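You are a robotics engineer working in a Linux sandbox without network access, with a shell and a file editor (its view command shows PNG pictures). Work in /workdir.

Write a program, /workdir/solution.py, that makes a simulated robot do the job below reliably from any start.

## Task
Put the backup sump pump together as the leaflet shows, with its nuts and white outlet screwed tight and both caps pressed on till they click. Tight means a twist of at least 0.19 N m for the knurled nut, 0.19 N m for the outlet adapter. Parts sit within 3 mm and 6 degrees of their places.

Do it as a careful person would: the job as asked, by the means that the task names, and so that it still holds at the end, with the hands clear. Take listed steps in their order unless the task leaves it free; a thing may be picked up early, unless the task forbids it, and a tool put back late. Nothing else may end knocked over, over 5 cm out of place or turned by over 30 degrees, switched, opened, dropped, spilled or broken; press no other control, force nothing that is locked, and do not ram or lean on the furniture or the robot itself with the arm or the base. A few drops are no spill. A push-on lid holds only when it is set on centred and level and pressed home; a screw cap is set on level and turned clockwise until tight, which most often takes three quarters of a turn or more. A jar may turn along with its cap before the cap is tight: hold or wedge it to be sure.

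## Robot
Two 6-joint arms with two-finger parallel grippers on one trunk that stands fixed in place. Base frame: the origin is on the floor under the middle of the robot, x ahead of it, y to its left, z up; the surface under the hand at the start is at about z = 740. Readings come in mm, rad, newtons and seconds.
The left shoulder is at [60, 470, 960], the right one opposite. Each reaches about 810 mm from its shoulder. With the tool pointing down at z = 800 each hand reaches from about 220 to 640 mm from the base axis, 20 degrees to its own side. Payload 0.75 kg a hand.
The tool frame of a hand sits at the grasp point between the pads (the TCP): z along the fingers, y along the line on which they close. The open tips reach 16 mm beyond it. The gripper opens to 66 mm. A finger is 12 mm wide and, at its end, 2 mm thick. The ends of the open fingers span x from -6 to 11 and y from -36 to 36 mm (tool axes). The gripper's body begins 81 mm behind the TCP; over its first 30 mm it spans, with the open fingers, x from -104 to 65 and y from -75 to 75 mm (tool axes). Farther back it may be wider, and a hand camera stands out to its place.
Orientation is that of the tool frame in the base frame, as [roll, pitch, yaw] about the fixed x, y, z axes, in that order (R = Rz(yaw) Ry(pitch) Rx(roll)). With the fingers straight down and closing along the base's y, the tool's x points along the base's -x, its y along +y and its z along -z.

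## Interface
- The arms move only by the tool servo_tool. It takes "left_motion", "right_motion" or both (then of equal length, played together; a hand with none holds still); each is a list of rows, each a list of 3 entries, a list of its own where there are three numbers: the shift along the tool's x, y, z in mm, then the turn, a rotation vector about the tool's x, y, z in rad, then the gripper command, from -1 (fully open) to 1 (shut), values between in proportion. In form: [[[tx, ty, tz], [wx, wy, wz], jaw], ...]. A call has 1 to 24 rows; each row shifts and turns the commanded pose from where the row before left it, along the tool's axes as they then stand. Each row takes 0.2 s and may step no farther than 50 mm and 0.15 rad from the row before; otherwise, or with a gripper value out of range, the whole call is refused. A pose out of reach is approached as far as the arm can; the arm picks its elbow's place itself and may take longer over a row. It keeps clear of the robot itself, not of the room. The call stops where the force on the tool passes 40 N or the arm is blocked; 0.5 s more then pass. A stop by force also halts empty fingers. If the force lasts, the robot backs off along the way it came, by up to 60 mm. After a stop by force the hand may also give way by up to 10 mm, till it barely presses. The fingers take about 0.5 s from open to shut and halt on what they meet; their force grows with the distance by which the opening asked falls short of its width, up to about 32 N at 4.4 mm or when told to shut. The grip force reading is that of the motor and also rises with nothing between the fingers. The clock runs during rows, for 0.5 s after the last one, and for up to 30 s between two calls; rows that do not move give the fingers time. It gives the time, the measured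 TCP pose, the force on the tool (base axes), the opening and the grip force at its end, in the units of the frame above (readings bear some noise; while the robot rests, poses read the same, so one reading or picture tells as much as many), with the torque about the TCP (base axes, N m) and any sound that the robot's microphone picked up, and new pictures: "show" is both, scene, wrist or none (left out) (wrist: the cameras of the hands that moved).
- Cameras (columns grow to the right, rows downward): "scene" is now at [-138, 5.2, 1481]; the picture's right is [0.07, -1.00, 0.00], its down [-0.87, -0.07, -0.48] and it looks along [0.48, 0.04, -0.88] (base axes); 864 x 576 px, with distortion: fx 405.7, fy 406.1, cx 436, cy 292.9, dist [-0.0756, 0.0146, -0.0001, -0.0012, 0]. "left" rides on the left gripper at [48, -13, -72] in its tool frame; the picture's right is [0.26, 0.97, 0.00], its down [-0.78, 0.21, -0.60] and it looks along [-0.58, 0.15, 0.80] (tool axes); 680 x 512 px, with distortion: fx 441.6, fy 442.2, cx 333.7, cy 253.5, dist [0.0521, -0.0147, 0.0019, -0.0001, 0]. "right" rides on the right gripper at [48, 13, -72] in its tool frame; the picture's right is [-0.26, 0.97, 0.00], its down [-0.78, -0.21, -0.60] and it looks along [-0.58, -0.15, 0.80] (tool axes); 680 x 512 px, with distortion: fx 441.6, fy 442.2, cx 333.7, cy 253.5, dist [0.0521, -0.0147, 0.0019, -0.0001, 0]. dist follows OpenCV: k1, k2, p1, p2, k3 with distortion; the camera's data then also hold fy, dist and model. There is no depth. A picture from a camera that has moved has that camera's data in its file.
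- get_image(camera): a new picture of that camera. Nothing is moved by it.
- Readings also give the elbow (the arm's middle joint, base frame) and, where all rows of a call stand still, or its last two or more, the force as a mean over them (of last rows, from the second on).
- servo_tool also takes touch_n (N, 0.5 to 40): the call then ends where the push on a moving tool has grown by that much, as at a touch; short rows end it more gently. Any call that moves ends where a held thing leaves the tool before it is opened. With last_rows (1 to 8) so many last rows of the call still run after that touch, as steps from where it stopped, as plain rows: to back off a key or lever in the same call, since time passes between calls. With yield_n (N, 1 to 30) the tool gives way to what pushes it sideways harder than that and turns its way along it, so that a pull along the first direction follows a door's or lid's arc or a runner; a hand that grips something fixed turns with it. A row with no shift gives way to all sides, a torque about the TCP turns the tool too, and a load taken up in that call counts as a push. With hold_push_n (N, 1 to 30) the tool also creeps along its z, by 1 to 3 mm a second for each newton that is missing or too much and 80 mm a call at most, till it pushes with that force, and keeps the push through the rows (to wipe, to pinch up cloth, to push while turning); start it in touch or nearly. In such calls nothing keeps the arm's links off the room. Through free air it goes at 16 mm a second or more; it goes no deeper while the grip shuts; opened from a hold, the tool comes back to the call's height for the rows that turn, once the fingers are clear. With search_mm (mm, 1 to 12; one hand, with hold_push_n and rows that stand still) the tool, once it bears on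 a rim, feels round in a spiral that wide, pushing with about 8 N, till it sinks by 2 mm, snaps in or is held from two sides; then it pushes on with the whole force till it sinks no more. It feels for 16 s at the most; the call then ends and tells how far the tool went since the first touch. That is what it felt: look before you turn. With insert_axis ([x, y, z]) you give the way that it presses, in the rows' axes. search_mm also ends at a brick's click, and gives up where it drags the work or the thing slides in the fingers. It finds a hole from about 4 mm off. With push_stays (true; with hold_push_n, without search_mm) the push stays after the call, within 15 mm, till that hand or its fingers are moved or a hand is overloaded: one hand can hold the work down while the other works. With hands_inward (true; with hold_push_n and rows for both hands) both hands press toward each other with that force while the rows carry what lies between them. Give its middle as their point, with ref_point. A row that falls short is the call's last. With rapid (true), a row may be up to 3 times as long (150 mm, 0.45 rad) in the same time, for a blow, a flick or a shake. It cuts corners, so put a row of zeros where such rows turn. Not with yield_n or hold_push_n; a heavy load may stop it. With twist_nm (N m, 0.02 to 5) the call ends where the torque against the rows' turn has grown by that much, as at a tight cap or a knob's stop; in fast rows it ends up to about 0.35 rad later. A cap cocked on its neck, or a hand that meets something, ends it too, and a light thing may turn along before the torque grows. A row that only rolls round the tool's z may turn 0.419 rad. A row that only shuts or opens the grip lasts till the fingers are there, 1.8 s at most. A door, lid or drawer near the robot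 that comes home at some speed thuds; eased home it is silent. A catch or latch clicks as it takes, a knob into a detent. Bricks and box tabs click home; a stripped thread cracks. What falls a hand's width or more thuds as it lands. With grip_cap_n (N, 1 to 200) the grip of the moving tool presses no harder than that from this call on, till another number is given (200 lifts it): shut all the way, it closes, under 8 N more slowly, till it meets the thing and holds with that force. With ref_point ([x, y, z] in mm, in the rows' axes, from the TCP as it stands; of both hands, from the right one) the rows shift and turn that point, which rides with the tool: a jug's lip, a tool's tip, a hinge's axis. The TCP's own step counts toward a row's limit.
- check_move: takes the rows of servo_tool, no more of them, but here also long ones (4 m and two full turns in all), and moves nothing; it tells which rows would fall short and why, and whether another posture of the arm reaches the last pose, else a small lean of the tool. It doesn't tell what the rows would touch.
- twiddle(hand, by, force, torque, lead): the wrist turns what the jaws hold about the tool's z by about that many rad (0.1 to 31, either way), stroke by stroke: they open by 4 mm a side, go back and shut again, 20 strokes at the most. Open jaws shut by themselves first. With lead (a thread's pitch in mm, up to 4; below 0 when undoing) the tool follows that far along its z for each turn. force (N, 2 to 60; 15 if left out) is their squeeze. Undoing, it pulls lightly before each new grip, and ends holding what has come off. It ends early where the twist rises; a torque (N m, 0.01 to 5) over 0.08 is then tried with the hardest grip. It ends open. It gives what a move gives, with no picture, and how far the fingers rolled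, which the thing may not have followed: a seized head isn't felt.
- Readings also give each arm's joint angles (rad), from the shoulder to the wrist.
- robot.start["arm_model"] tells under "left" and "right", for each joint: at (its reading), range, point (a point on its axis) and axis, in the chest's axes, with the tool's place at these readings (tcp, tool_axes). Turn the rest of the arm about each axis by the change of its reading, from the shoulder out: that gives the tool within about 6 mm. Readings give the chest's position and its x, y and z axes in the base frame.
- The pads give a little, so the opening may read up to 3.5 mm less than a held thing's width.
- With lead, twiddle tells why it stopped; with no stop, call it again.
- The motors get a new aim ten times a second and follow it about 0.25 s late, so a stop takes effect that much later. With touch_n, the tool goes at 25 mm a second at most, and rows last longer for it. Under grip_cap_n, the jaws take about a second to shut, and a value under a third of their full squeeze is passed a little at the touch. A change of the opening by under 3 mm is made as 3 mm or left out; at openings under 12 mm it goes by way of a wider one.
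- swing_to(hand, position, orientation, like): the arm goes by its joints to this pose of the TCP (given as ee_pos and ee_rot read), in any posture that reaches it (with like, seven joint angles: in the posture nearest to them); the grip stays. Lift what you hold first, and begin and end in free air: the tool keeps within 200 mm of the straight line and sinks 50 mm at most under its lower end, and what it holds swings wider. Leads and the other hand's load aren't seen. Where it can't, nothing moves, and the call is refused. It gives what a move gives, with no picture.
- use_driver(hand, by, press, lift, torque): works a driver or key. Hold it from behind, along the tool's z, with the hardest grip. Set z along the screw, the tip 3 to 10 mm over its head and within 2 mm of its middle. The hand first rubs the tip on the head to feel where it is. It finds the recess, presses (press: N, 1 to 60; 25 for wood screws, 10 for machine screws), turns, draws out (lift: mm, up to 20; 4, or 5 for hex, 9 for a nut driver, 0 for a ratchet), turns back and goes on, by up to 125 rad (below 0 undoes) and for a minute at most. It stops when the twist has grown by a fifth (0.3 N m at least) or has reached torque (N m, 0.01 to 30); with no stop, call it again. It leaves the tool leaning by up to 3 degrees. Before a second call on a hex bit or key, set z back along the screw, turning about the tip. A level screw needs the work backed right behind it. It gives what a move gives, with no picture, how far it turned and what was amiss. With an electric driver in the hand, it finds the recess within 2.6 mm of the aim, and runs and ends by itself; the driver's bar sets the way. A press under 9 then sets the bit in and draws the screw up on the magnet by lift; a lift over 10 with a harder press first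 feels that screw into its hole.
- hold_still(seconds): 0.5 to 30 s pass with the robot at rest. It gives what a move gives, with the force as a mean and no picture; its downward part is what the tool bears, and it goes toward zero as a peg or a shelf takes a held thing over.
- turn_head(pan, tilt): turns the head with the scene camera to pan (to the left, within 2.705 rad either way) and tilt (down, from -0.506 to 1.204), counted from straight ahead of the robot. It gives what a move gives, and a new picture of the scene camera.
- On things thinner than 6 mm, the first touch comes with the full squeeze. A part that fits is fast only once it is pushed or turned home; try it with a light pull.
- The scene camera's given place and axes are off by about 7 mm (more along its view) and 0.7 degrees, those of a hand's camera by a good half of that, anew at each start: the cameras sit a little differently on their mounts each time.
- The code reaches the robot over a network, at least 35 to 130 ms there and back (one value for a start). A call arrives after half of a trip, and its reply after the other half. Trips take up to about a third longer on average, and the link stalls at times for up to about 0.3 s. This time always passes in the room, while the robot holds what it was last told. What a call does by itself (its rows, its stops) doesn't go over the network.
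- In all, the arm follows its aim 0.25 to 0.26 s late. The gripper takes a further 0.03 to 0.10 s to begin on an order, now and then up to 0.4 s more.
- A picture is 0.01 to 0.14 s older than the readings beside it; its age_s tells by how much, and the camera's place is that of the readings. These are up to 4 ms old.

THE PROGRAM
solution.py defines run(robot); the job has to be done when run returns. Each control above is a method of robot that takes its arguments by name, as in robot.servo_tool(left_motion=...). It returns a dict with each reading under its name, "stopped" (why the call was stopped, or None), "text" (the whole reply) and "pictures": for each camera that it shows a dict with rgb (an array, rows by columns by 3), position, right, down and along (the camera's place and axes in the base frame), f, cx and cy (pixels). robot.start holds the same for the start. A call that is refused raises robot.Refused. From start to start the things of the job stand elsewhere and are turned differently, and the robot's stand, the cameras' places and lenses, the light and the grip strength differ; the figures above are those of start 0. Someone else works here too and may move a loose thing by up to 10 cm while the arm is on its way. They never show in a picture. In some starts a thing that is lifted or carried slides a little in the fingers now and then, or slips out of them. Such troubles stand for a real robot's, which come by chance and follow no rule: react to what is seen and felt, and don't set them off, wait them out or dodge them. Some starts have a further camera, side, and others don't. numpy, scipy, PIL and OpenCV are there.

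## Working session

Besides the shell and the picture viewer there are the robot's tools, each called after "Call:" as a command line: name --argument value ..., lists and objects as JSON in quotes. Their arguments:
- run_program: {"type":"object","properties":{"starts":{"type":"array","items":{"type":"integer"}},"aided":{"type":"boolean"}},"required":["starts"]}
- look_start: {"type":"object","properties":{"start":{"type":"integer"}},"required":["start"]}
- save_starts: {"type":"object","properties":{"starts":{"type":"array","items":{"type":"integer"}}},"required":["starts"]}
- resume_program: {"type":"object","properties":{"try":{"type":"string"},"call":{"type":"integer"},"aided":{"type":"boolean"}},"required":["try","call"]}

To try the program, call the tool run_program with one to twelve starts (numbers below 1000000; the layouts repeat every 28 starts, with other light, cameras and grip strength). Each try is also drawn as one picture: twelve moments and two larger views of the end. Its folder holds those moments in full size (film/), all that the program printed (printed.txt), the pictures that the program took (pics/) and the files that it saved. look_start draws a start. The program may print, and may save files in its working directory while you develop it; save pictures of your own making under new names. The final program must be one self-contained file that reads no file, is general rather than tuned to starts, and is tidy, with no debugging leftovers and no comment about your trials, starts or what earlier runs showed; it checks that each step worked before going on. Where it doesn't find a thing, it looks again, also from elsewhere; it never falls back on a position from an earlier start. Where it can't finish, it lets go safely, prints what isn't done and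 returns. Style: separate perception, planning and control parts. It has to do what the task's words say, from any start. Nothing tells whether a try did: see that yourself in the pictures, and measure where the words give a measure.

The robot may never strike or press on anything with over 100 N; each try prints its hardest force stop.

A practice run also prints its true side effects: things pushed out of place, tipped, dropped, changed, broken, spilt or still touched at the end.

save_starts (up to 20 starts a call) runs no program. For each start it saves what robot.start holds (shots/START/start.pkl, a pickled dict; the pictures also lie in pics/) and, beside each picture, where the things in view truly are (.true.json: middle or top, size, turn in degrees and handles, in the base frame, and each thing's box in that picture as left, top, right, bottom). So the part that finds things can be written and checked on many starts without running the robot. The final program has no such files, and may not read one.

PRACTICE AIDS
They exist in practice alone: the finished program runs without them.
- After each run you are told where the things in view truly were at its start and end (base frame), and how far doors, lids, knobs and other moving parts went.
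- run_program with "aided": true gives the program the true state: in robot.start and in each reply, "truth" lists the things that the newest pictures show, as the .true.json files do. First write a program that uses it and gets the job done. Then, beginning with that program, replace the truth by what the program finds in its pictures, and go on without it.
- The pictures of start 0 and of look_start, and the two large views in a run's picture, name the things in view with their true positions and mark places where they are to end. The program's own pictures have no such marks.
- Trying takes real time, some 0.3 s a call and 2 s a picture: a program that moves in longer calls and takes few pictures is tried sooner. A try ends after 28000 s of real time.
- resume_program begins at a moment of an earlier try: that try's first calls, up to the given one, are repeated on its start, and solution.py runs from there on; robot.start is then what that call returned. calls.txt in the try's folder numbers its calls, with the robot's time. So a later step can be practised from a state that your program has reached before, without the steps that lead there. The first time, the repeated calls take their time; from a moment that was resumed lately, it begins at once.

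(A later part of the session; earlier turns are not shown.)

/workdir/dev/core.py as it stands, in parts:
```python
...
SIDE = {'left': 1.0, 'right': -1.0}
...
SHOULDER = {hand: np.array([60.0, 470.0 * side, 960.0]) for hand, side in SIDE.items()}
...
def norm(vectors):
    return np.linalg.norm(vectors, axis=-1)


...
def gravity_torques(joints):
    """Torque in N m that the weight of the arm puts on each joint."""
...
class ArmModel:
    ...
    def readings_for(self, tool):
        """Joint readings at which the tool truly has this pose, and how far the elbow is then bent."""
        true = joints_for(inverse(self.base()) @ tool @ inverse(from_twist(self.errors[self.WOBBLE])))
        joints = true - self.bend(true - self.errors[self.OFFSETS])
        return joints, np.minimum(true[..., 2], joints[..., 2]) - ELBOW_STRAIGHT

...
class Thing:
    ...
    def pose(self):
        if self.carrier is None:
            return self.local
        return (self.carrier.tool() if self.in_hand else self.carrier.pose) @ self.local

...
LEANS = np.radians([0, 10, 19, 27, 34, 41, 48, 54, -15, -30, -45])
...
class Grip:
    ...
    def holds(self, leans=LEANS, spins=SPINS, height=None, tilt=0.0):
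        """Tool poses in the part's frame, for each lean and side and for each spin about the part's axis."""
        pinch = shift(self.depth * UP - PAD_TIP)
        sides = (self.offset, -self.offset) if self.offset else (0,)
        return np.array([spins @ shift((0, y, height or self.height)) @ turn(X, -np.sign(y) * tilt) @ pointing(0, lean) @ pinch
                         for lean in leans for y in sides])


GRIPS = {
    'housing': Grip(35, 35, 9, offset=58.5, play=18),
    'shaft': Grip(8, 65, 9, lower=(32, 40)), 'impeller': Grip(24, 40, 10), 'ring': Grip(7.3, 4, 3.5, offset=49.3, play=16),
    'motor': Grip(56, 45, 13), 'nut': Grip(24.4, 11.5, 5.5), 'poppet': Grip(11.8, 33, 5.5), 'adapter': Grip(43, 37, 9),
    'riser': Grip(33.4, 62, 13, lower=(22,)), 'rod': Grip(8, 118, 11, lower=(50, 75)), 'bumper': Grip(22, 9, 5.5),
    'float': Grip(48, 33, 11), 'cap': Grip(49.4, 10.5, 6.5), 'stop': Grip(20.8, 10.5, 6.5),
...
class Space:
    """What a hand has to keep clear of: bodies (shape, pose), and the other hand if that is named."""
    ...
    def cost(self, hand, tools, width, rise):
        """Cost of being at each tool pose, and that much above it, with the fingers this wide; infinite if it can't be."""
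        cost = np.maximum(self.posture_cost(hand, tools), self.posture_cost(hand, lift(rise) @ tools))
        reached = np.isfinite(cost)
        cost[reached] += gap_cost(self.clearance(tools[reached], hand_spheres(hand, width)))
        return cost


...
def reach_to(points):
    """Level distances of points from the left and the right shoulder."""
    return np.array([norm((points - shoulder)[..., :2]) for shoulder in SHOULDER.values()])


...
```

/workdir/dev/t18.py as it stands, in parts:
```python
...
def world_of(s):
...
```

```bash
cd /workdir; for r in 033 034 035; do echo == $r; W=200 dev/lg $r | grep -v -E ' pic |settle|  at |pump housing' | cut -c1-200 | head -40; done; tail -3 runs/036_start3/calls.txt; grep -n hold_still runs/036_start3/calls.txt
```

```text
== 033
 279.4 leg motor left goal 1.87 goal [0.4 0.2] lean 10.0
 279.4 learnt [[-0.   0.7  0.4  0.1  0.4  0.2]
 [-0.   0.9 -0.2 -0.1 -0.   0.3]]
 290.9   shut motor 55.7 31.9
 290.9 shut lag [-0.2 -1.1  0.8 -0.2 -0.9  0. ] q [-24.   49.9  64.2  -4.8  61.1  59.9] tool [566.  216.7 787.9] F [0.9, 1.1, 7.0] tau 9.81
 290.9 learnt [[ 0.1  1.3 -0.5  0.1  0.8  0.2]
 [ 0.1  1.3 -0.9 -0.   0.6  0.3]]
 292.5 up lag [-0.2 -3.7 -0.1 -0.2 -0.6 -0.2] q [-24.1  47.2  63.4  -4.3  65.8  58.9] tool [561.5 218.5 816.8] F [3.6, -1.3, -12.1] tau 9.72
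 293.5 wait lag [-0.2 -3.6 -0.1 -0.2 -0.6 -0.3] q [-24.1  47.1  63.4  -4.3  65.8  59. ] tool [561.8 218.6 818.3] F [6.4, -1.3, -12.0] tau 9.71
 294.6 wait lag [-0.2 -3.6 -0.  -0.2 -0.7 -0.3] q [-24.1  47.1  63.3  -4.3  66.   59. ] tool [562.  218.5 818.8] F [5.7, -2.8, -11.2] tau 9.72
 295.6 wait lag [-0.2 -3.5 -0.  -0.1 -0.6 -0.4] q [-24.1  47.   63.4  -4.3  65.9  59. ] tool [562.1 218.1 819.3] F [6.1, -3.3, -11.2] tau 9.71
 296.7 wait lag [-0.2 -3.5  0.1 -0.1 -0.7 -0.3] q [-24.1  47.   63.2  -4.3  66.   59. ] tool [562.3 218.  819.8] F [5.3, -2.2, -10.3] tau 9.72
 297.8 wait lag [-0.2 -3.4 -0.  -0.2 -0.6 -0.3] q [-24.1  46.9  63.3  -4.3  65.9  58.9] tool [562.4 218.  820.3] F [5.8, -3.3, -11.6] tau 9.71
 298.8 wait lag [-0.2 -3.4  0.1 -0.2 -0.7 -0.3] q [-24.1  46.9  63.2  -4.3  66.   58.9] tool [562.5 217.9 820.8] F [6.4, -1.8, -11.6] tau 9.71
 299.9 wait lag [-0.2 -3.4  0.2 -0.1 -0.8 -0.4] q [-24.1  46.9  63.2  -4.4  66.   59. ] tool [562.9 217.9 821.3] F [5.5, -2.3, -10.8] tau 9.72
 300.9 wait lag [-0.2 -3.3  0.1 -0.2 -0.7 -0.3] q [-24.1  46.9  63.2  -4.3  65.9  59. ] tool [563.1 217.9 821.7] F [5.8, -3.0, -10.4] tau 9.72
 302.3 up50 lag [-0.1 -3.6 -0.1 -0.3 -0.6 -0.3] q [-24.2  46.4  62.9  -4.1  67.1  58.8] tool [561.6 218.5 827.3] F [8.0, -3.5, -11.1] tau 9.7
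 303.9 up60 lag [ 0.2 -3.9  0.1 -0.4 -0.7 -0.2] q [-24.2  45.9  62.   -4.1  68.5  58.4] tool [561.7 217.4 836. ] F [3.6, -1.6, -11.7] tau 9.7
 305.4 up70 lag [ 0.1 -3.7  0.1 -0.2 -0.9 -0.1] q [-24.2  45.1  61.3  -4.2  70.1  58.1] tool [561.7 217.4 847.5] F [7.6, -3.9, -9.9] tau 9.67
 307.0 up80 lag [ 0.1 -3.8 -0.1 -0.2 -0.6 -0.3] q [-24.1  44.5  60.7  -4.1  71.2  58.4] tool [562.  217.8 856.2] F [3.5, -1.6, -10.9] tau 9.66
 308.7 up90 lag [ 0.  -3.7  0.1 -0.1 -0.8 -0.3] q [-24.1  44.   59.6  -4.2  73.   57.8] tool [562.2 217.5 867.3] F [7.0, -2.7, -10.5] tau 9.65
 310.2 up100 lag [ 0.  -4.2  0.4 -0.2 -0.9 -0. ] q [-24.1  43.9  58.2  -3.9  74.5  57.3] tool [563.3 218.  874.8] F [5.0, -1.5, -11.8] tau 9.66
 311.9 up110 lag [ 0.  -3.7 -0.1 -0.4 -0.6  0.2] q [-24.1  43.   57.6  -3.7  75.8  57.2] tool [563.  218.6 886.3] F [4.0, -0.6, -10.1] tau 9.63
 313.5 up120 lag [ 0.  -3.9 -0.1 -0.3 -0.4 -0.1] q [-24.1  42.8  56.3  -3.7  77.2  57.2] tool [563.9 217.9 895.1] F [4.2, -2.1, -11.7] tau 9.63
 315.0 wait lag [ 0.  -3.9  0.1 -0.3 -0.6 -0. ] q [-24.2  42.8  56.1  -3.7  77.4  57.2] tool [564.  217.7 896.1] F [4.7, -1.4, -10.5] tau 9.64
 316.6 wait lag [ 0.  -3.8  0.1 -0.3 -0.6 -0.2] q [-24.1  42.7  56.1  -3.8  77.4  57.4] tool [564.1 217.7 897.2] F [5.1, -2.0, -9.9] tau 9.63
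 318.1 wait lag [ 0.  -3.7  0.1 -0.2 -0.5 -0.1] q [-24.1  42.6  56.2  -3.8  77.2  57.3] tool [564.3 217.5 898. ] F [5.7, -2.3, -10.8] tau 9.63
 319.3 in1 lag [ 0.1 -3.8  1.1 -0.4 -1.3  0.2] q [-24.1  37.9  64.4  -3.9  73.9  57.6] tool [546.8 225.5 899.4] F [15.0, -7.3, -7.1] tau 9.22
 320.5 in2 lag [ 0.2 -3.3  0.3 -0.5 -0.6  0.4] q [-24.1  33.1  73.   -3.9  69.9  58.1] tool [527.7 235.2 899.3] F [13.1, -6.2, -6.6] tau 8.75
 321.5 in3 lag [ 0.1 -3.1  0.4 -0.4 -0.6 -0.3] q [-23.9  29.   79.8  -4.2  67.1  59.3] tool [509.9 243.9 900.4] F [11.5, -7.0, -8.0] tau 8.33
 322.4 in4 lag [ 0.2 -2.9  0.1 -0.5 -0.3  0.1] q [-23.8  25.1  86.4  -4.2  64.3  59.6] tool [491.7 253.1 900.2] F [11.4, -5.1, -7.7] tau 7.89
 323.4 in5 lag [ 0.  -3.1  0.5 -0.3 -0.6 -0.2] q [-23.5  21.8  91.7  -4.7  62.5  60.4] tool [475.1 262.3 900.4] F [10.7, -4.2, -7.2] tau 7.5
 324.7 h80 lag [-0.  -0.9  0.3 -0.5 -1.   0.2] q [-23.5  24.3  95.2  -5.1  56.5  61.2] tool [473.2 263.7 864.8] F [0.3, -0.9, -2.6] tau 7.56
 326.3 h120 lag [-0.1 -2.7 -0.7  0.2 -0.1 -0.9] q [-23.4  21.4  92.6  -5.   62.2  60.7] tool [472.1 263.7 899.3] F [2.0, -1.7, -10.8] tau 7.45
 327.9 h160 lag [-0.3 -3.  -0.5  0.  -0.4 -0.6] q [-23.4  19.2  88.1  -4.4  69.1  59.3] tool [473.2 263.6 938.2] F [3.1, -1.1, -10.8] tau 7.39
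== 034
 279.4 [real 0] ===== motor
 279.4 leg motor left goal 1.87 goal [0.4 0.2] lean 10.0
 284.7 call lag [-0.  -2.7  0.9 -0.2 -0.8 -0.2] q [-22.6  41.4  63.1  -4.2  70.9  59.8] tool [564.2 233.1 874.8] F [12.4, -4.6, -1.7] learnt [ 0.7  0.4  0.9 -0.2]
 286.6 call lag [-0.2 -0.8  0.5 -0.3 -0.4 -0. ] q [-23.3  44.6  65.1  -4.4  65.6  59.8] tool [563.4 226.2 834. ] F [0.5, -0.7, 3.2] learnt [ 0.8 -0.1  1.  -0.5]
 289.1 call lag [-0.2 -1.   0.4 -0.3 -0.9 -0.1] q [-24.   50.   64.5  -4.7  61.4  60.1] tool [563.8 218.1 786.3] F [-8.8, 4.0, 2.4] learnt [ 1.  -0.1  1.1 -0.5]
 290.1 call lag [-0.2 -2.8  0.8 -0.2 -0.6 -0.1] q [-24.1  49.5  64.5  -4.9  60.8  60.1] tool [566.5 216.1 790.7] F [10.7, -4.0, -2.8] learnt [ 1.2 -0.1  1.3 -0.6]
 290.9 call lag [-0.2 -1.   0.9 -0.  -0.5 -0.1] q [-24.1  49.8  64.5  -4.8  61.   60. ] tool [565.2 216.9 787.6] F [-5.2, 2.3, 1.9] learnt [ 1.1 -0.2  1.2 -0.7]
 292.3 call lag [-0.2 -1.1  0.9 -0.1 -0.6 -0. ] q [-24.1  49.8  64.5  -4.7  61.   60. ] tool [565.  217.  787.3] F [-6.0, 2.0, 3.4] learnt [ 1.3 -0.3  1.2 -0.7]
 292.3   shut motor 55.7 32.2
 294.1 call lag [-0.2 -3.9  0.   0.1 -0.5 -0.7] q [-24.1  47.4  63.5  -4.4  65.8  59.3] tool [560.8 218.3 815.5] F [4.0, -1.7, -11.6] learnt [ 1.3 -0.3  1.2 -0.7]
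 294.1   in hand [ 0.2 -0.1 -1.4 -0.2 -0.7 -0.1]
 295.9 call lag [-29.4   1.8 -18.1   8.3   5.6 -56.5] q [-24.4  47.2  58.9  -3.7  74.9  57.5] tool [552.4 220.2 838.9] F [-0.9, -0.3, -3.4] learnt [ 1.7 -0.2  1.9 -0.4]
 295.9   stop stopped in row 5 (left hand): the force on the tool passed its limit at 40 N (the readings are from after the  F [-0.9, -0.3, -3.4] M [0.08, 0.1, -0.01]
 296.7 call lag [-0.1 -2.4 -0.6 -0.1 -0.  -0.1] q [-24.4  47.1  59.9  -3.6  74.4  57.2] tool [549.9 221.5 834.9] F [10.3, -4.5, -7.9] learnt [ 1.7 -0.2  1.9 -0.4]
 296.7   anchor None [-0.  -0.1  1.   0.1 -0.5 -0.3] F [10.3, -4.5, -7.9] M [0.07, 0.1, -0.03]
 296.7 SETBACK the left arm was stopped on its way
== 035
 279.4 leg motor left goal 1.87 goal [0.4 0.2] lean 10.0
 290.9   shut motor 55.7 32.1
 292.6   in hand [-0.6 -0.1 -1.3 -0.3 -0.8 -0.1]
 292.6 picked lag [-0.2 -5.2 -0.4  0.1 -0.4 -0.6] q [-24.1  48.9  63.6  -4.4  65.9  59.4] tool [556.5 220.9 800.1] F [14.7, -6.6, -17.7]
 295.5   stop stopped in row 11 (left hand): the force on the tool passed its limit at 40 N (the readings are from after the F [-0.3, 0.5, -3.4] M [0.09, 0.14, -0.03]
 296.3   anchor None [-0.   0.   0.3  0.1 -0.3 -0.2] F [9.0, -4.4, -9.1] M [0.14, 0.01, -0.06]
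 300.9 here up 7 True lag [-0.1 -3.  -1.6 -0.2  0.4 -0.2] q [-24.2  40.8  49.7  -3.4  87.6  55.6] tool [554.9 221.7 948.1] F [3.6, -2.2, -11.0]
 306.4 here up 11 True lag [ 0.  -3.1 -1.2 -0.2  0.1 -0.4] q [-24.2  40.8  49.5  -3.4  87.8  55.8] tool [555.2 221.9 949.6] F [3.9, -1.9, -10.6]
 311.3 here up 16 True lag [-0.  -3.2 -1.1 -0.1  0.4 -0.2] q [-24.2  43.2  49.5  -3.7  87.4  55.6] tool [555.3 220.9 927.1] F [5.0, -1.5, -10.3]
 315.3 here up 25 True lag [ 0.  -6.  -1.3 -0.1  0.6 -0.3] q [-24.2  43.7  49.6  -3.5  87.3  55.7] tool [554.9 221.2 920.9] F [26.3, -12.2, -13.5]
 319.8   stop stopped in row 4 (left hand): the force on the tool passed its limit at 40 N (the readings are from after the  F [-0.3, -0.1, -4.2] M [0.01, 0.09, -0.04]
 320.6   anchor None [-0.  -0.2  0.4  0.1 -0.2 -0. ] F [5.3, -2.0, -6.2] M [0.05, 0.07, -0.02]
 320.6 far up 7 False lag [-0.1 -2.5 -0.3 -0.2 -0.3 -0.3] q [-24.3  58.9  31.6  -3.2  89.6  54.8] tool [590.3 205.1 862.8] F [5.3, -2.0, -6.2]
 322.0   stop stopped in row 3 (left hand): the force on the tool passed its limit at 40 N (the readings are from after the  F [-8.1, 4.2, -4.8] M [-0.08, -0.01, 0.02]
 322.8   anchor None [ 0.  -0.   0.5 -0.1 -0.1  0.1] F [-5.2, 2.5, -7.9] M [-0.07, -0.16, -0.03]
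 324.2   stop stopped in row 3 (left hand): the force on the tool passed its limit at 40 N (the readings are from after the  F [-8.7, 5.2, -5.2] M [-0.07, -0.01, -0.03]
 324.9   anchor None [-0.   0.1  0.3  0.  -0.2 -0. ] F [0.7, 0.3, -7.3] M [-0.11, -0.2, -0.02]
 324.9 near up 7 False lag [-0.1 -2.7 -0.2 -0.1 -0.2 -0.3] q [-24.3  57.4  46.5  -3.1  82.8  55.3] tool [559.6 219.8 801.6] F [0.7, 0.3, -7.3]
 330.6   stop stopped in row 3 (left hand): the force on the tool passed its limit at 40 N (the readings are from after the  F [-11.9, 5.8, -6.0] M [-0.09, -0.14, -0.02]
 331.4   anchor None [-0.  -0.2  0.2  0.  -0.3 -0. ] F [12.1, -5.1, -5.5] M [0.06, 0.11, 0.01]
 331.4 in 7 False lag [-0.1 -2.4 -0.1 -0.1 -0.3 -0.3] q [-24.4  57.5  34.6  -3.4  89.9  54.6] tool [581.6 208.2 862.3] F [12.1, -5.1, -5.5]
 332.4   stop stopped in row 3 (left hand): the force on the tool passed its limit at 40 N (the readings are from after the  F [-11.9, 5.9, -5.7] M [-0.11, -0.19, 0.01]
 333.2   anchor None [-0.   0.  -0.1  0.  -0.1 -0. ] F [11.4, -4.4, -6.3] M [0.04, 0.08, -0.04]
 336.3 out 7 True lag [ 0.  -1.7 -0.7 -0.3 -0.1 -0.2] q [-24.4  59.2  23.3  -3.6  96.   54.2] tool [592.7 202.6 904. ] F [5.9, -2.2, -5.2]
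 337.6   stop stopped in row 3 (left hand): the force on the tool passed its limit at 40 N (the readings are from after the  F [-6.7, 3.8, -5.9] M [-0.02, -0.02, 0.02]
 338.4   anchor None [-0.  -0.2  1.6  0.1 -0.9 -0. ] F [-1.6, 0.7, -9.7] M [-0.08, -0.16, -0.03]
 339.8 out 12 True lag [-0.  -1.3 -2.  -0.4  0.6 -0.3] q [-24.4  58.8  24.5  -3.5  95.3  54.3] tool [592.2 203.5 901.8] F [-6.3, 2.8, -7.7]
 341.1   stop stopped in row 3 (left hand): the force on the tool passed its limit at 40 N (the readings are from after the  F [-8.6, 3.5, -4.9] M [-0.02, -0.02, 0.01]
 341.9   anchor None [-0.  -0.1  0.8  0.2 -0.3  0. ] F [3.5, -1.5, -6.8] M [-0.02, 0.07, 0.0]
 343.0 out 20 True lag [-0.1 -0.9 -1.6 -0.3  0.5 -0.4] q [-24.3  58.4  24.2  -3.5  95.4  54.4] tool [593.1 203.2 907.3] F [-8.3, 2.9, -7.2]
 344.4   stop stopped in row 3 (left hand): the force on the tool passed its limit at 40 N (the readings are from after the  F [-6.2, 2.8, -4.6] M [-0.02, 0.05, -0.02]
 345.2   anchor None [ 0.   0.1  0.1 -0.   0.   0. ] F [5.9, -1.9, -5.5] M [0.12, 0.07, -0.06]
 346.2 out 30 True lag [-0.  -0.8 -1.2 -0.4  0.5 -0. ] q [-24.3  58.3  23.8  -3.5  95.4  54.1] tool [594.1 202.6 910.8] F [1.3, -1.3, -4.6]
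424 1241.5 s servo_tool
425 1244.6 s servo_tool
426 1250.5 s servo_tool
31:31 129.9 s hold_still
32:32 131.0 s hold_still
53:53 175.7 s hold_still
80:80 233.1 s hold_still
98:98 266.5 s hold_still
123:123 343.1 s hold_still
179:179 483.5 s hold_still
308:308 858.2 s hold_still
```

```bash
cd /workdir; W=200 dev/lg 032_start0 | grep -v -E ' pic |settle|  at |pump housing' | sed -n '/CHECKPOINT ring/,$p' | cut -c1-200 | head -30; W=200 dev/lg 032_start3 | grep -v -E ' pic |settle|pump housing' | sed -n '/CHECKPOINT ring/,/CHECKPOINT motor/p' | cut -c1-200 ; cat dev/t18.py
```

```text
 279.4 [real 217] CHECKPOINT ring call 102 279.4_108_-3504
 279.4 [real 217] ===== motor
 279.4 leg motor left goal 1.87 goal [0.4 0.2] lean 10.0
 290.6   shut motor 55.7 32.3
 292.4   in hand [ 0.6  0.  -1.3  0.  -0.6 -0.4]
 294.1   stop stopped in row 5 (left hand): the force on the tool passed its limit at 40 N (the readings are from after the  F [0.5, 0.0, -2.8] M [0.04, 0.14, 0.01]
 294.9 SETBACK the left arm was stopped on its way
 296.9   stop stopped in row 6 (left hand): the force on the tool passed its limit at 40 N (the readings are from after the  F [1.4, 0.2, -2.5] M [0.15, 0.09, -0.01]
 297.7 search [] right 83.11 [570.5 -22.7 904.2]
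 320.0 search [] right 25.6 [570.5 -22.7 904.2]
 322.0 [real 258] ===== motor
 345.5 SETBACK the housing is not seen where it should be
 347.7 search [] right 83.41 [ 361.8 -155.3 1054.7]
 349.4   stop stopped in row 4 (left hand): the force on the tool passed its limit at 40 N (the readings are from after the  F [0.6, -0.1, -3.2] M [0.12, 0.09, -0.02]
 350.2 SETBACK the left arm was stopped on its way
 352.0   stop stopped in row 6 (left hand): the force on the tool passed its limit at 40 N (the readings are from after the  F [1.3, -2.6, -3.8] M [0.07, 0.09, 0.01]
 352.8 search [] right 82.84 [ 361.8 -155.3 1054.7]
 354.2   stop stopped in row 4 (left hand): the force on the tool passed its limit at 40 N (the readings are from after the  F [-9.5, 12.2, -8.2] M [-0.14, -0.15, -0.03]
 355.0 SETBACK the left arm was stopped on its way
 356.8 search [] right 81.57 [ 445.6 -221.4  940.7]
 358.2   stop stopped in row 5 (left hand): the force on the tool passed its limit at 40 N (the readings are from after the  F [-7.8, 12.0, -8.0] M [0.03, 0.02, -0.03]
 359.1 SETBACK the left arm was stopped on its way
 359.1 GIVEN UP the left arm was stopped on its way
 360.4   stop stopped in row 4 (left hand): the force on the tool passed its limit at 40 N (the readings are from after the  F [-9.7, 13.2, -8.6] M [-0.24, -0.14, -0.03]
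 266.5 [real 204] CHECKPOINT ring call 98 266.5_1199_-3709
 266.5 [real 204] ===== motor
 266.5 leg motor left goal 1.4 goal [0.  0.7] lean 0.0
 277.8   shut motor 55.7 28.9
 279.6   in hand [ 0.  -0.1 -0.2 -0.4 -0.2 -0.2]
 289.9   REGAINED motor
 289.9 SETBACK the housing is not seen where it should be
 292.3 search [] right 81.95 [ 317.3 -130.3  937.5]
 307.6 search [] right 27.63 [ 403.5 -191.   904.2]
 314.4 [real 251] ===== motor
 331.0   REGAINED motor housing
 332.7   at [ 0.3  1.5 45.7  0.2  0.2  0.5]
 334.4   at [-0.4  0.1 35.7  0.2  0.2  0. ]
 336.4   lowered 23 [ 0.1  0.5 23.5 -0.  -0.  -0.1] [1.0, -0.9, -2.7]
 336.4    TRUE pump motor in housing [-0.8  0.4 76. ] foot [816.0, 889.0] tilt 0 yaw -94.0
 338.6   lowered -2.0 [-0.6  0.  -0.3 -0.  -0.   0.2] [2.4, -2.3, 4.5]
 338.6    TRUE pump motor in housing [-0.7 -0.6 52. ] foot [792.0, 865.0] tilt 0 yaw -94.0
 341.6   rests [-0.3 -0.2 -0.5 -0.1  0.1  0.1]
 341.6    TRUE pump motor in housing [-0.7 -0.6 52. ] foot [792.0, 865.0] tilt 0 yaw -94.0
 343.1 [real 284] CHECKPOINT motor call 123 343.1_828_-3693
"""Offline walk through the plans of all layouts."""
from vis import *
import core,maps
def world_of(s):
    w=World(['housing','rack']+[t.name for t in SEATS]);T=[t for t in true_things(s) if t['name'] in SHORT];used=set()
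    for t in T:
        th=next(x for x in w.things if x.name==SHORT[t['name']] and not x.known);w.put(th,true_pose(t),np.eye(6))
    sh=w['shaft'].place;w.put(w['rack'],shift((sh[0],sh[1]-60,740))@turn(Z,np.pi/2),np.eye(6))
    for k,th in enumerate(w.things):
        if not th.known: w.put(th,shift((sh[0]+60,330+40*(k%3),740)),np.eye(6));print('   (made up',th.name,')')
    for h,a in w.arms.items(): a.joints=a.readings_for(shift((250,370*SIDE[h],1040))@pointing(-.5*SIDE[h],0))[0]
    b=Bench();x,y=b.points[...,0],b.points[...,1];b.views+=1;b.votes+=(x>sh[0]-340)&(x<sh[0]+195)&(y>-520)&(y<680);b.update(w)
    return w,b
if __name__=='__main__':
  ims=[]
  for s in [int(a) for a in sys.argv[2:]] or range(28):
    w,b=world_of(s);H=w['housing'];t0=time.time();log='';P0=H.place.copy();moved=[]
    for k in range(20):
        tugs,blockers=plan_drag(w,b)
        if not tugs: break
        if blockers:
            leg=plan_clearing(w,b,blockers[0],tugs);log+=' [%s %s %.1f]'%(blockers[0].name,leg.hand,leg.cost)
            if np.isinf(leg.cost): break
            moved.append((blockers[0].place.copy(),leg.site[:3,3]));w.put(blockers[0],leg.site,np.eye(6));continue
        hand,u,pose=tugs[0];hold=plan_tug(Space(w,b),hand,u);log+=' '+hand[0]+('%d'%np.degrees(bearing(u))) +('!' if hold is None else '')
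        w.put(H,pose,np.eye(6))
    print(s,P0[:2].round(),'->',H.place[:2].round(),log,'%.1fs'%(time.time()-t0))
    def ex(im):
        for x,y,i,o,lo,hi in H.shape.solids: cv2.circle(im,maps.px(spot(H.pose,(x,y,0))),max(2,int(o*maps.S)),(200,0,200),1,cv2.LINE_AA)
        for a,c in moved: cv2.arrowedLine(im,maps.px(a),maps.px(c),(200,0,200),1,cv2.LINE_AA)
    ims.append(maps.draw(s,ex))
    if sys.argv[1]=='all':
        out='    ';t0=time.time()
        for seat,th in zip(SEATS,w.things[2:]):
            site=w[seat.base].pose@shift(seat.place);out+=' '+seat.name[:3]+':'
            for k in range(3):
                leg=plan_route(Space(w,b),th,site@lift(seat.release),seat.entry+25-seat.release)
                if np.isinf(leg.cost): out+='INF!!';break
                out+='%s%d%s'%(leg.hand[0],np.degrees(np.pi-tilt_of(leg.hold)),{'goal':'=','bench':'>','hand':'H'}[leg.to])
                if leg.to!='bench': out+='%.0f'%leg.cost;break
                w.put(th,leg.site,np.eye(6))
            w.put(th,site,np.eye(6),w[seat.base])
            if seat.pitch:
                c,h,holds=plan_stroke(Space(w,b,[th]),th.name,site@lift(2));out+='(%s)'%('NONE!!' if h is None else '%s%d/%d'%(h[0],5*len(holds)-5,np.degrees(np.pi-tilt_of(holds[0]))))
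        print(out,'%.0fs'%(time.time()-t0))
  while len(ims)%3: ims.append(ims[0]*0)
  cv2.imwrite('/workdir/view/a.png',np.vstack([np.hstack(ims[i:i+3]) for i in range(0,len(ims),3)]))
```

```bash
cd /workdir/dev; cat > t21.py <<'EOF'
from t18 import *
for s in range(28):
    w,b=world_of(s);m=w['motor'];sp=Space(w,b);g=GRIPS['motor'];holds=g.holds()
    out=''
    for hand in SIDE:
        tools=m.pose@holds;c=sp.cost(hand,tools,g.opening,40);q,bend=w.arms[hand].readings_for(tools)
        r=norm((m.place-SHOULDER[hand])[:2]);tq=gravity_torques(q)[...,1]+7*r/1000
        tq=np.where(c<12,tq,np.inf)
        if np.isfinite(tq.min()): out+=' %s r%d '%(hand[0],r)+' '.join('%d:%.1f/%.0f'%(np.degrees(LEANS[i]),tq[i].min(),c[i].ravel()[tq[i].argmin()]) for i in range(8) if np.isfinite(tq[i].min()))
    print(s,out,'| housing',reach_to(w['housing'].place).round())
EOF
OMP_NUM_THREADS=1 python t21.py
```

```text
0  l r556 0:13.8/2 10:13.4/1 19:13.0/2 27:12.7/2 34:12.6/3 41:12.6/3 48:12.5/4 54:12.1/6 | housing [626. 589.]
1  l r520 0:12.9/2 10:12.5/1 19:12.1/2 27:11.9/3 34:11.9/3 41:11.7/4 48:11.4/5 54:11.3/6 | housing [599. 658.]
2  l r483 0:11.9/2 10:11.5/1 19:11.1/2 27:11.1/3 34:10.9/3 41:10.8/4 48:10.4/6 54:10.4/6 | housing [586. 744.]
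3  l r443 0:10.9/2 10:10.5/2 19:10.2/2 27:10.0/3 34:9.9/4 41:9.7/5 48:9.4/6 54:9.6/6 | housing [523. 659.]
4  l r484 0:12.0/2 10:11.6/1 19:11.2/2 27:11.0/3 34:10.9/3 41:10.7/4 48:10.6/5 54:10.3/7 | housing [588. 779.]
5  l r505 0:12.5/2 10:12.1/1 19:11.7/2 27:11.5/3 34:11.5/3 41:11.3/4 48:11.0/5 54:10.9/6 | housing [577. 743.]
6  l r560 0:13.9/2 10:13.6/1 19:13.1/2 27:12.8/2 34:12.8/3 41:12.6/4 48:12.5/4 54:12.4/5 | housing [605. 704.]
7  l r610 10:14.9/1 19:14.4/1 27:14.1/2 34:13.9/3 41:13.7/3 48:13.8/3 54:13.5/5 | housing [613. 715.]
8  l r506 0:12.5/2 10:12.1/1 19:11.7/2 27:11.5/3 34:11.5/3 41:11.4/4 48:11.0/5 54:10.9/6 | housing [566. 739.]
9  l r478 0:11.8/2 10:11.4/1 19:11.0/2 27:11.0/3 34:10.8/3 41:10.7/4 48:10.4/6 54:10.3/6 | housing [565. 765.]
10  l r552 0:13.7/2 10:13.4/1 19:12.9/2 27:12.6/2 34:12.7/3 41:12.5/3 48:12.4/4 54:12.1/6 | housing [664. 739.]
11  l r509 0:12.6/2 10:12.2/1 19:11.8/2 27:11.7/3 34:11.5/3 41:11.3/4 48:11.2/5 54:10.9/7 | housing [553. 764.]
12  l r559 0:13.9/2 10:13.5/1 19:13.1/2 27:12.8/2 34:12.7/3 41:12.6/4 48:12.5/4 54:12.4/5 | housing [689. 701.]
13  l r503 0:12.5/2 10:12.1/1 19:11.7/2 27:11.4/3 34:11.5/3 41:11.3/4 48:11.0/5 54:10.9/6 | housing [645. 674.]
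14  l r544 0:13.5/2 10:13.1/1 19:12.7/2 27:12.4/2 34:12.5/3 41:12.3/3 48:12.2/4 54:11.9/6 | housing [640. 680.]
15  l r576 0:14.4/2 10:14.0/1 19:13.5/2 27:13.2/2 34:13.1/3 41:12.9/3 48:12.8/4 54:12.7/5 | housing [598. 729.]
16  l r584 0:14.6/3 10:14.2/1 19:13.7/2 27:13.4/2 34:13.3/3 41:13.1/3 48:13.0/4 54:12.9/5 | housing [734. 674.]
17  l r536 0:13.3/2 10:12.9/1 19:12.5/2 27:12.2/3 34:12.1/3 41:12.0/4 48:11.9/5 54:11.6/6 | housing [616. 687.]
18  l r488 0:12.1/2 10:11.7/1 19:11.3/2 27:11.1/3 34:11.0/3 41:10.9/4 48:10.6/5 54:10.5/6 | housing [580. 718.]
19  l r601 10:14.6/1 19:14.2/1 27:13.9/2 34:13.7/3 41:13.6/3 48:13.4/4 54:13.3/5 | housing [585. 711.]
20  l r549 0:13.7/2 10:13.3/1 19:12.8/2 27:12.6/2 34:12.5/3 41:12.3/4 48:12.2/4 54:12.1/5 | housing [673. 755.]
21  l r554 0:13.8/2 10:13.4/1 19:13.0/2 27:12.6/2 34:12.6/3 41:12.4/4 48:12.3/4 54:12.2/5 | housing [654. 791.]
22  l r614 10:15.0/2 19:14.5/1 27:14.2/2 34:14.0/3 41:13.9/3 48:13.7/4 54:13.6/5 | housing [676. 810.]
23  l r488 0:12.1/2 10:11.7/1 19:11.3/2 27:11.2/3 34:11.1/3 41:10.9/4 48:10.6/6 54:10.5/6 | housing [561. 768.]
24  l r515 0:12.8/2 10:12.4/1 19:12.0/2 27:11.7/3 34:11.7/3 41:11.6/4 48:11.3/5 54:11.1/6 | housing [542. 684.]
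25  l r523 0:13.0/2 10:12.6/1 19:12.2/2 27:11.9/3 34:11.9/3 41:11.8/4 48:11.4/5 54:11.4/6 | housing [597. 670.]
26  l r682 34:15.7/2 41:15.4/3 48:15.4/3 54:15.2/4 | housing [678. 729.]
27  l r502 0:12.4/2 10:12.1/1 19:11.6/2 27:11.5/3 34:11.4/3 41:11.3/4 48:11.0/5 54:10.8/6 | housing [527. 759.]
```

```bash
cd /workdir/dev; OMP_NUM_THREADS=1 python t18.py drag 7 15 16 19 22 26
```

```text
7 [526.  72.] -> [441. 145.]  l139 l139 l139 l139 0.2s
15 [524.  93.] -> [453. 135.]  [nut left 0.0] l140 l140 l166 0.4s
16 [583. -45.] -> [423. -69.]  [nut right 0.0] [nut right 0.0] [stop right 1.3] r-166 r-165 r-164 r-163 r-162 l151 1.2s
19 [502.  87.] -> [432. 131.]  l139 l139 l165 0.2s
22 [629. 106.] -> [480. 174.]  [nut left 0.2] [nut left 0.0] [nut left 0.0] l147 l147 l147 l173 l172 l144 1.0s
26 [583.  38.] -> [394. -70.]  [riser right 0.0] [nut left 0.0] [nut right 0.4] l166 l165 l164 r-129 r-129 r-129 r-129 r-129 r-129 1.8s
```

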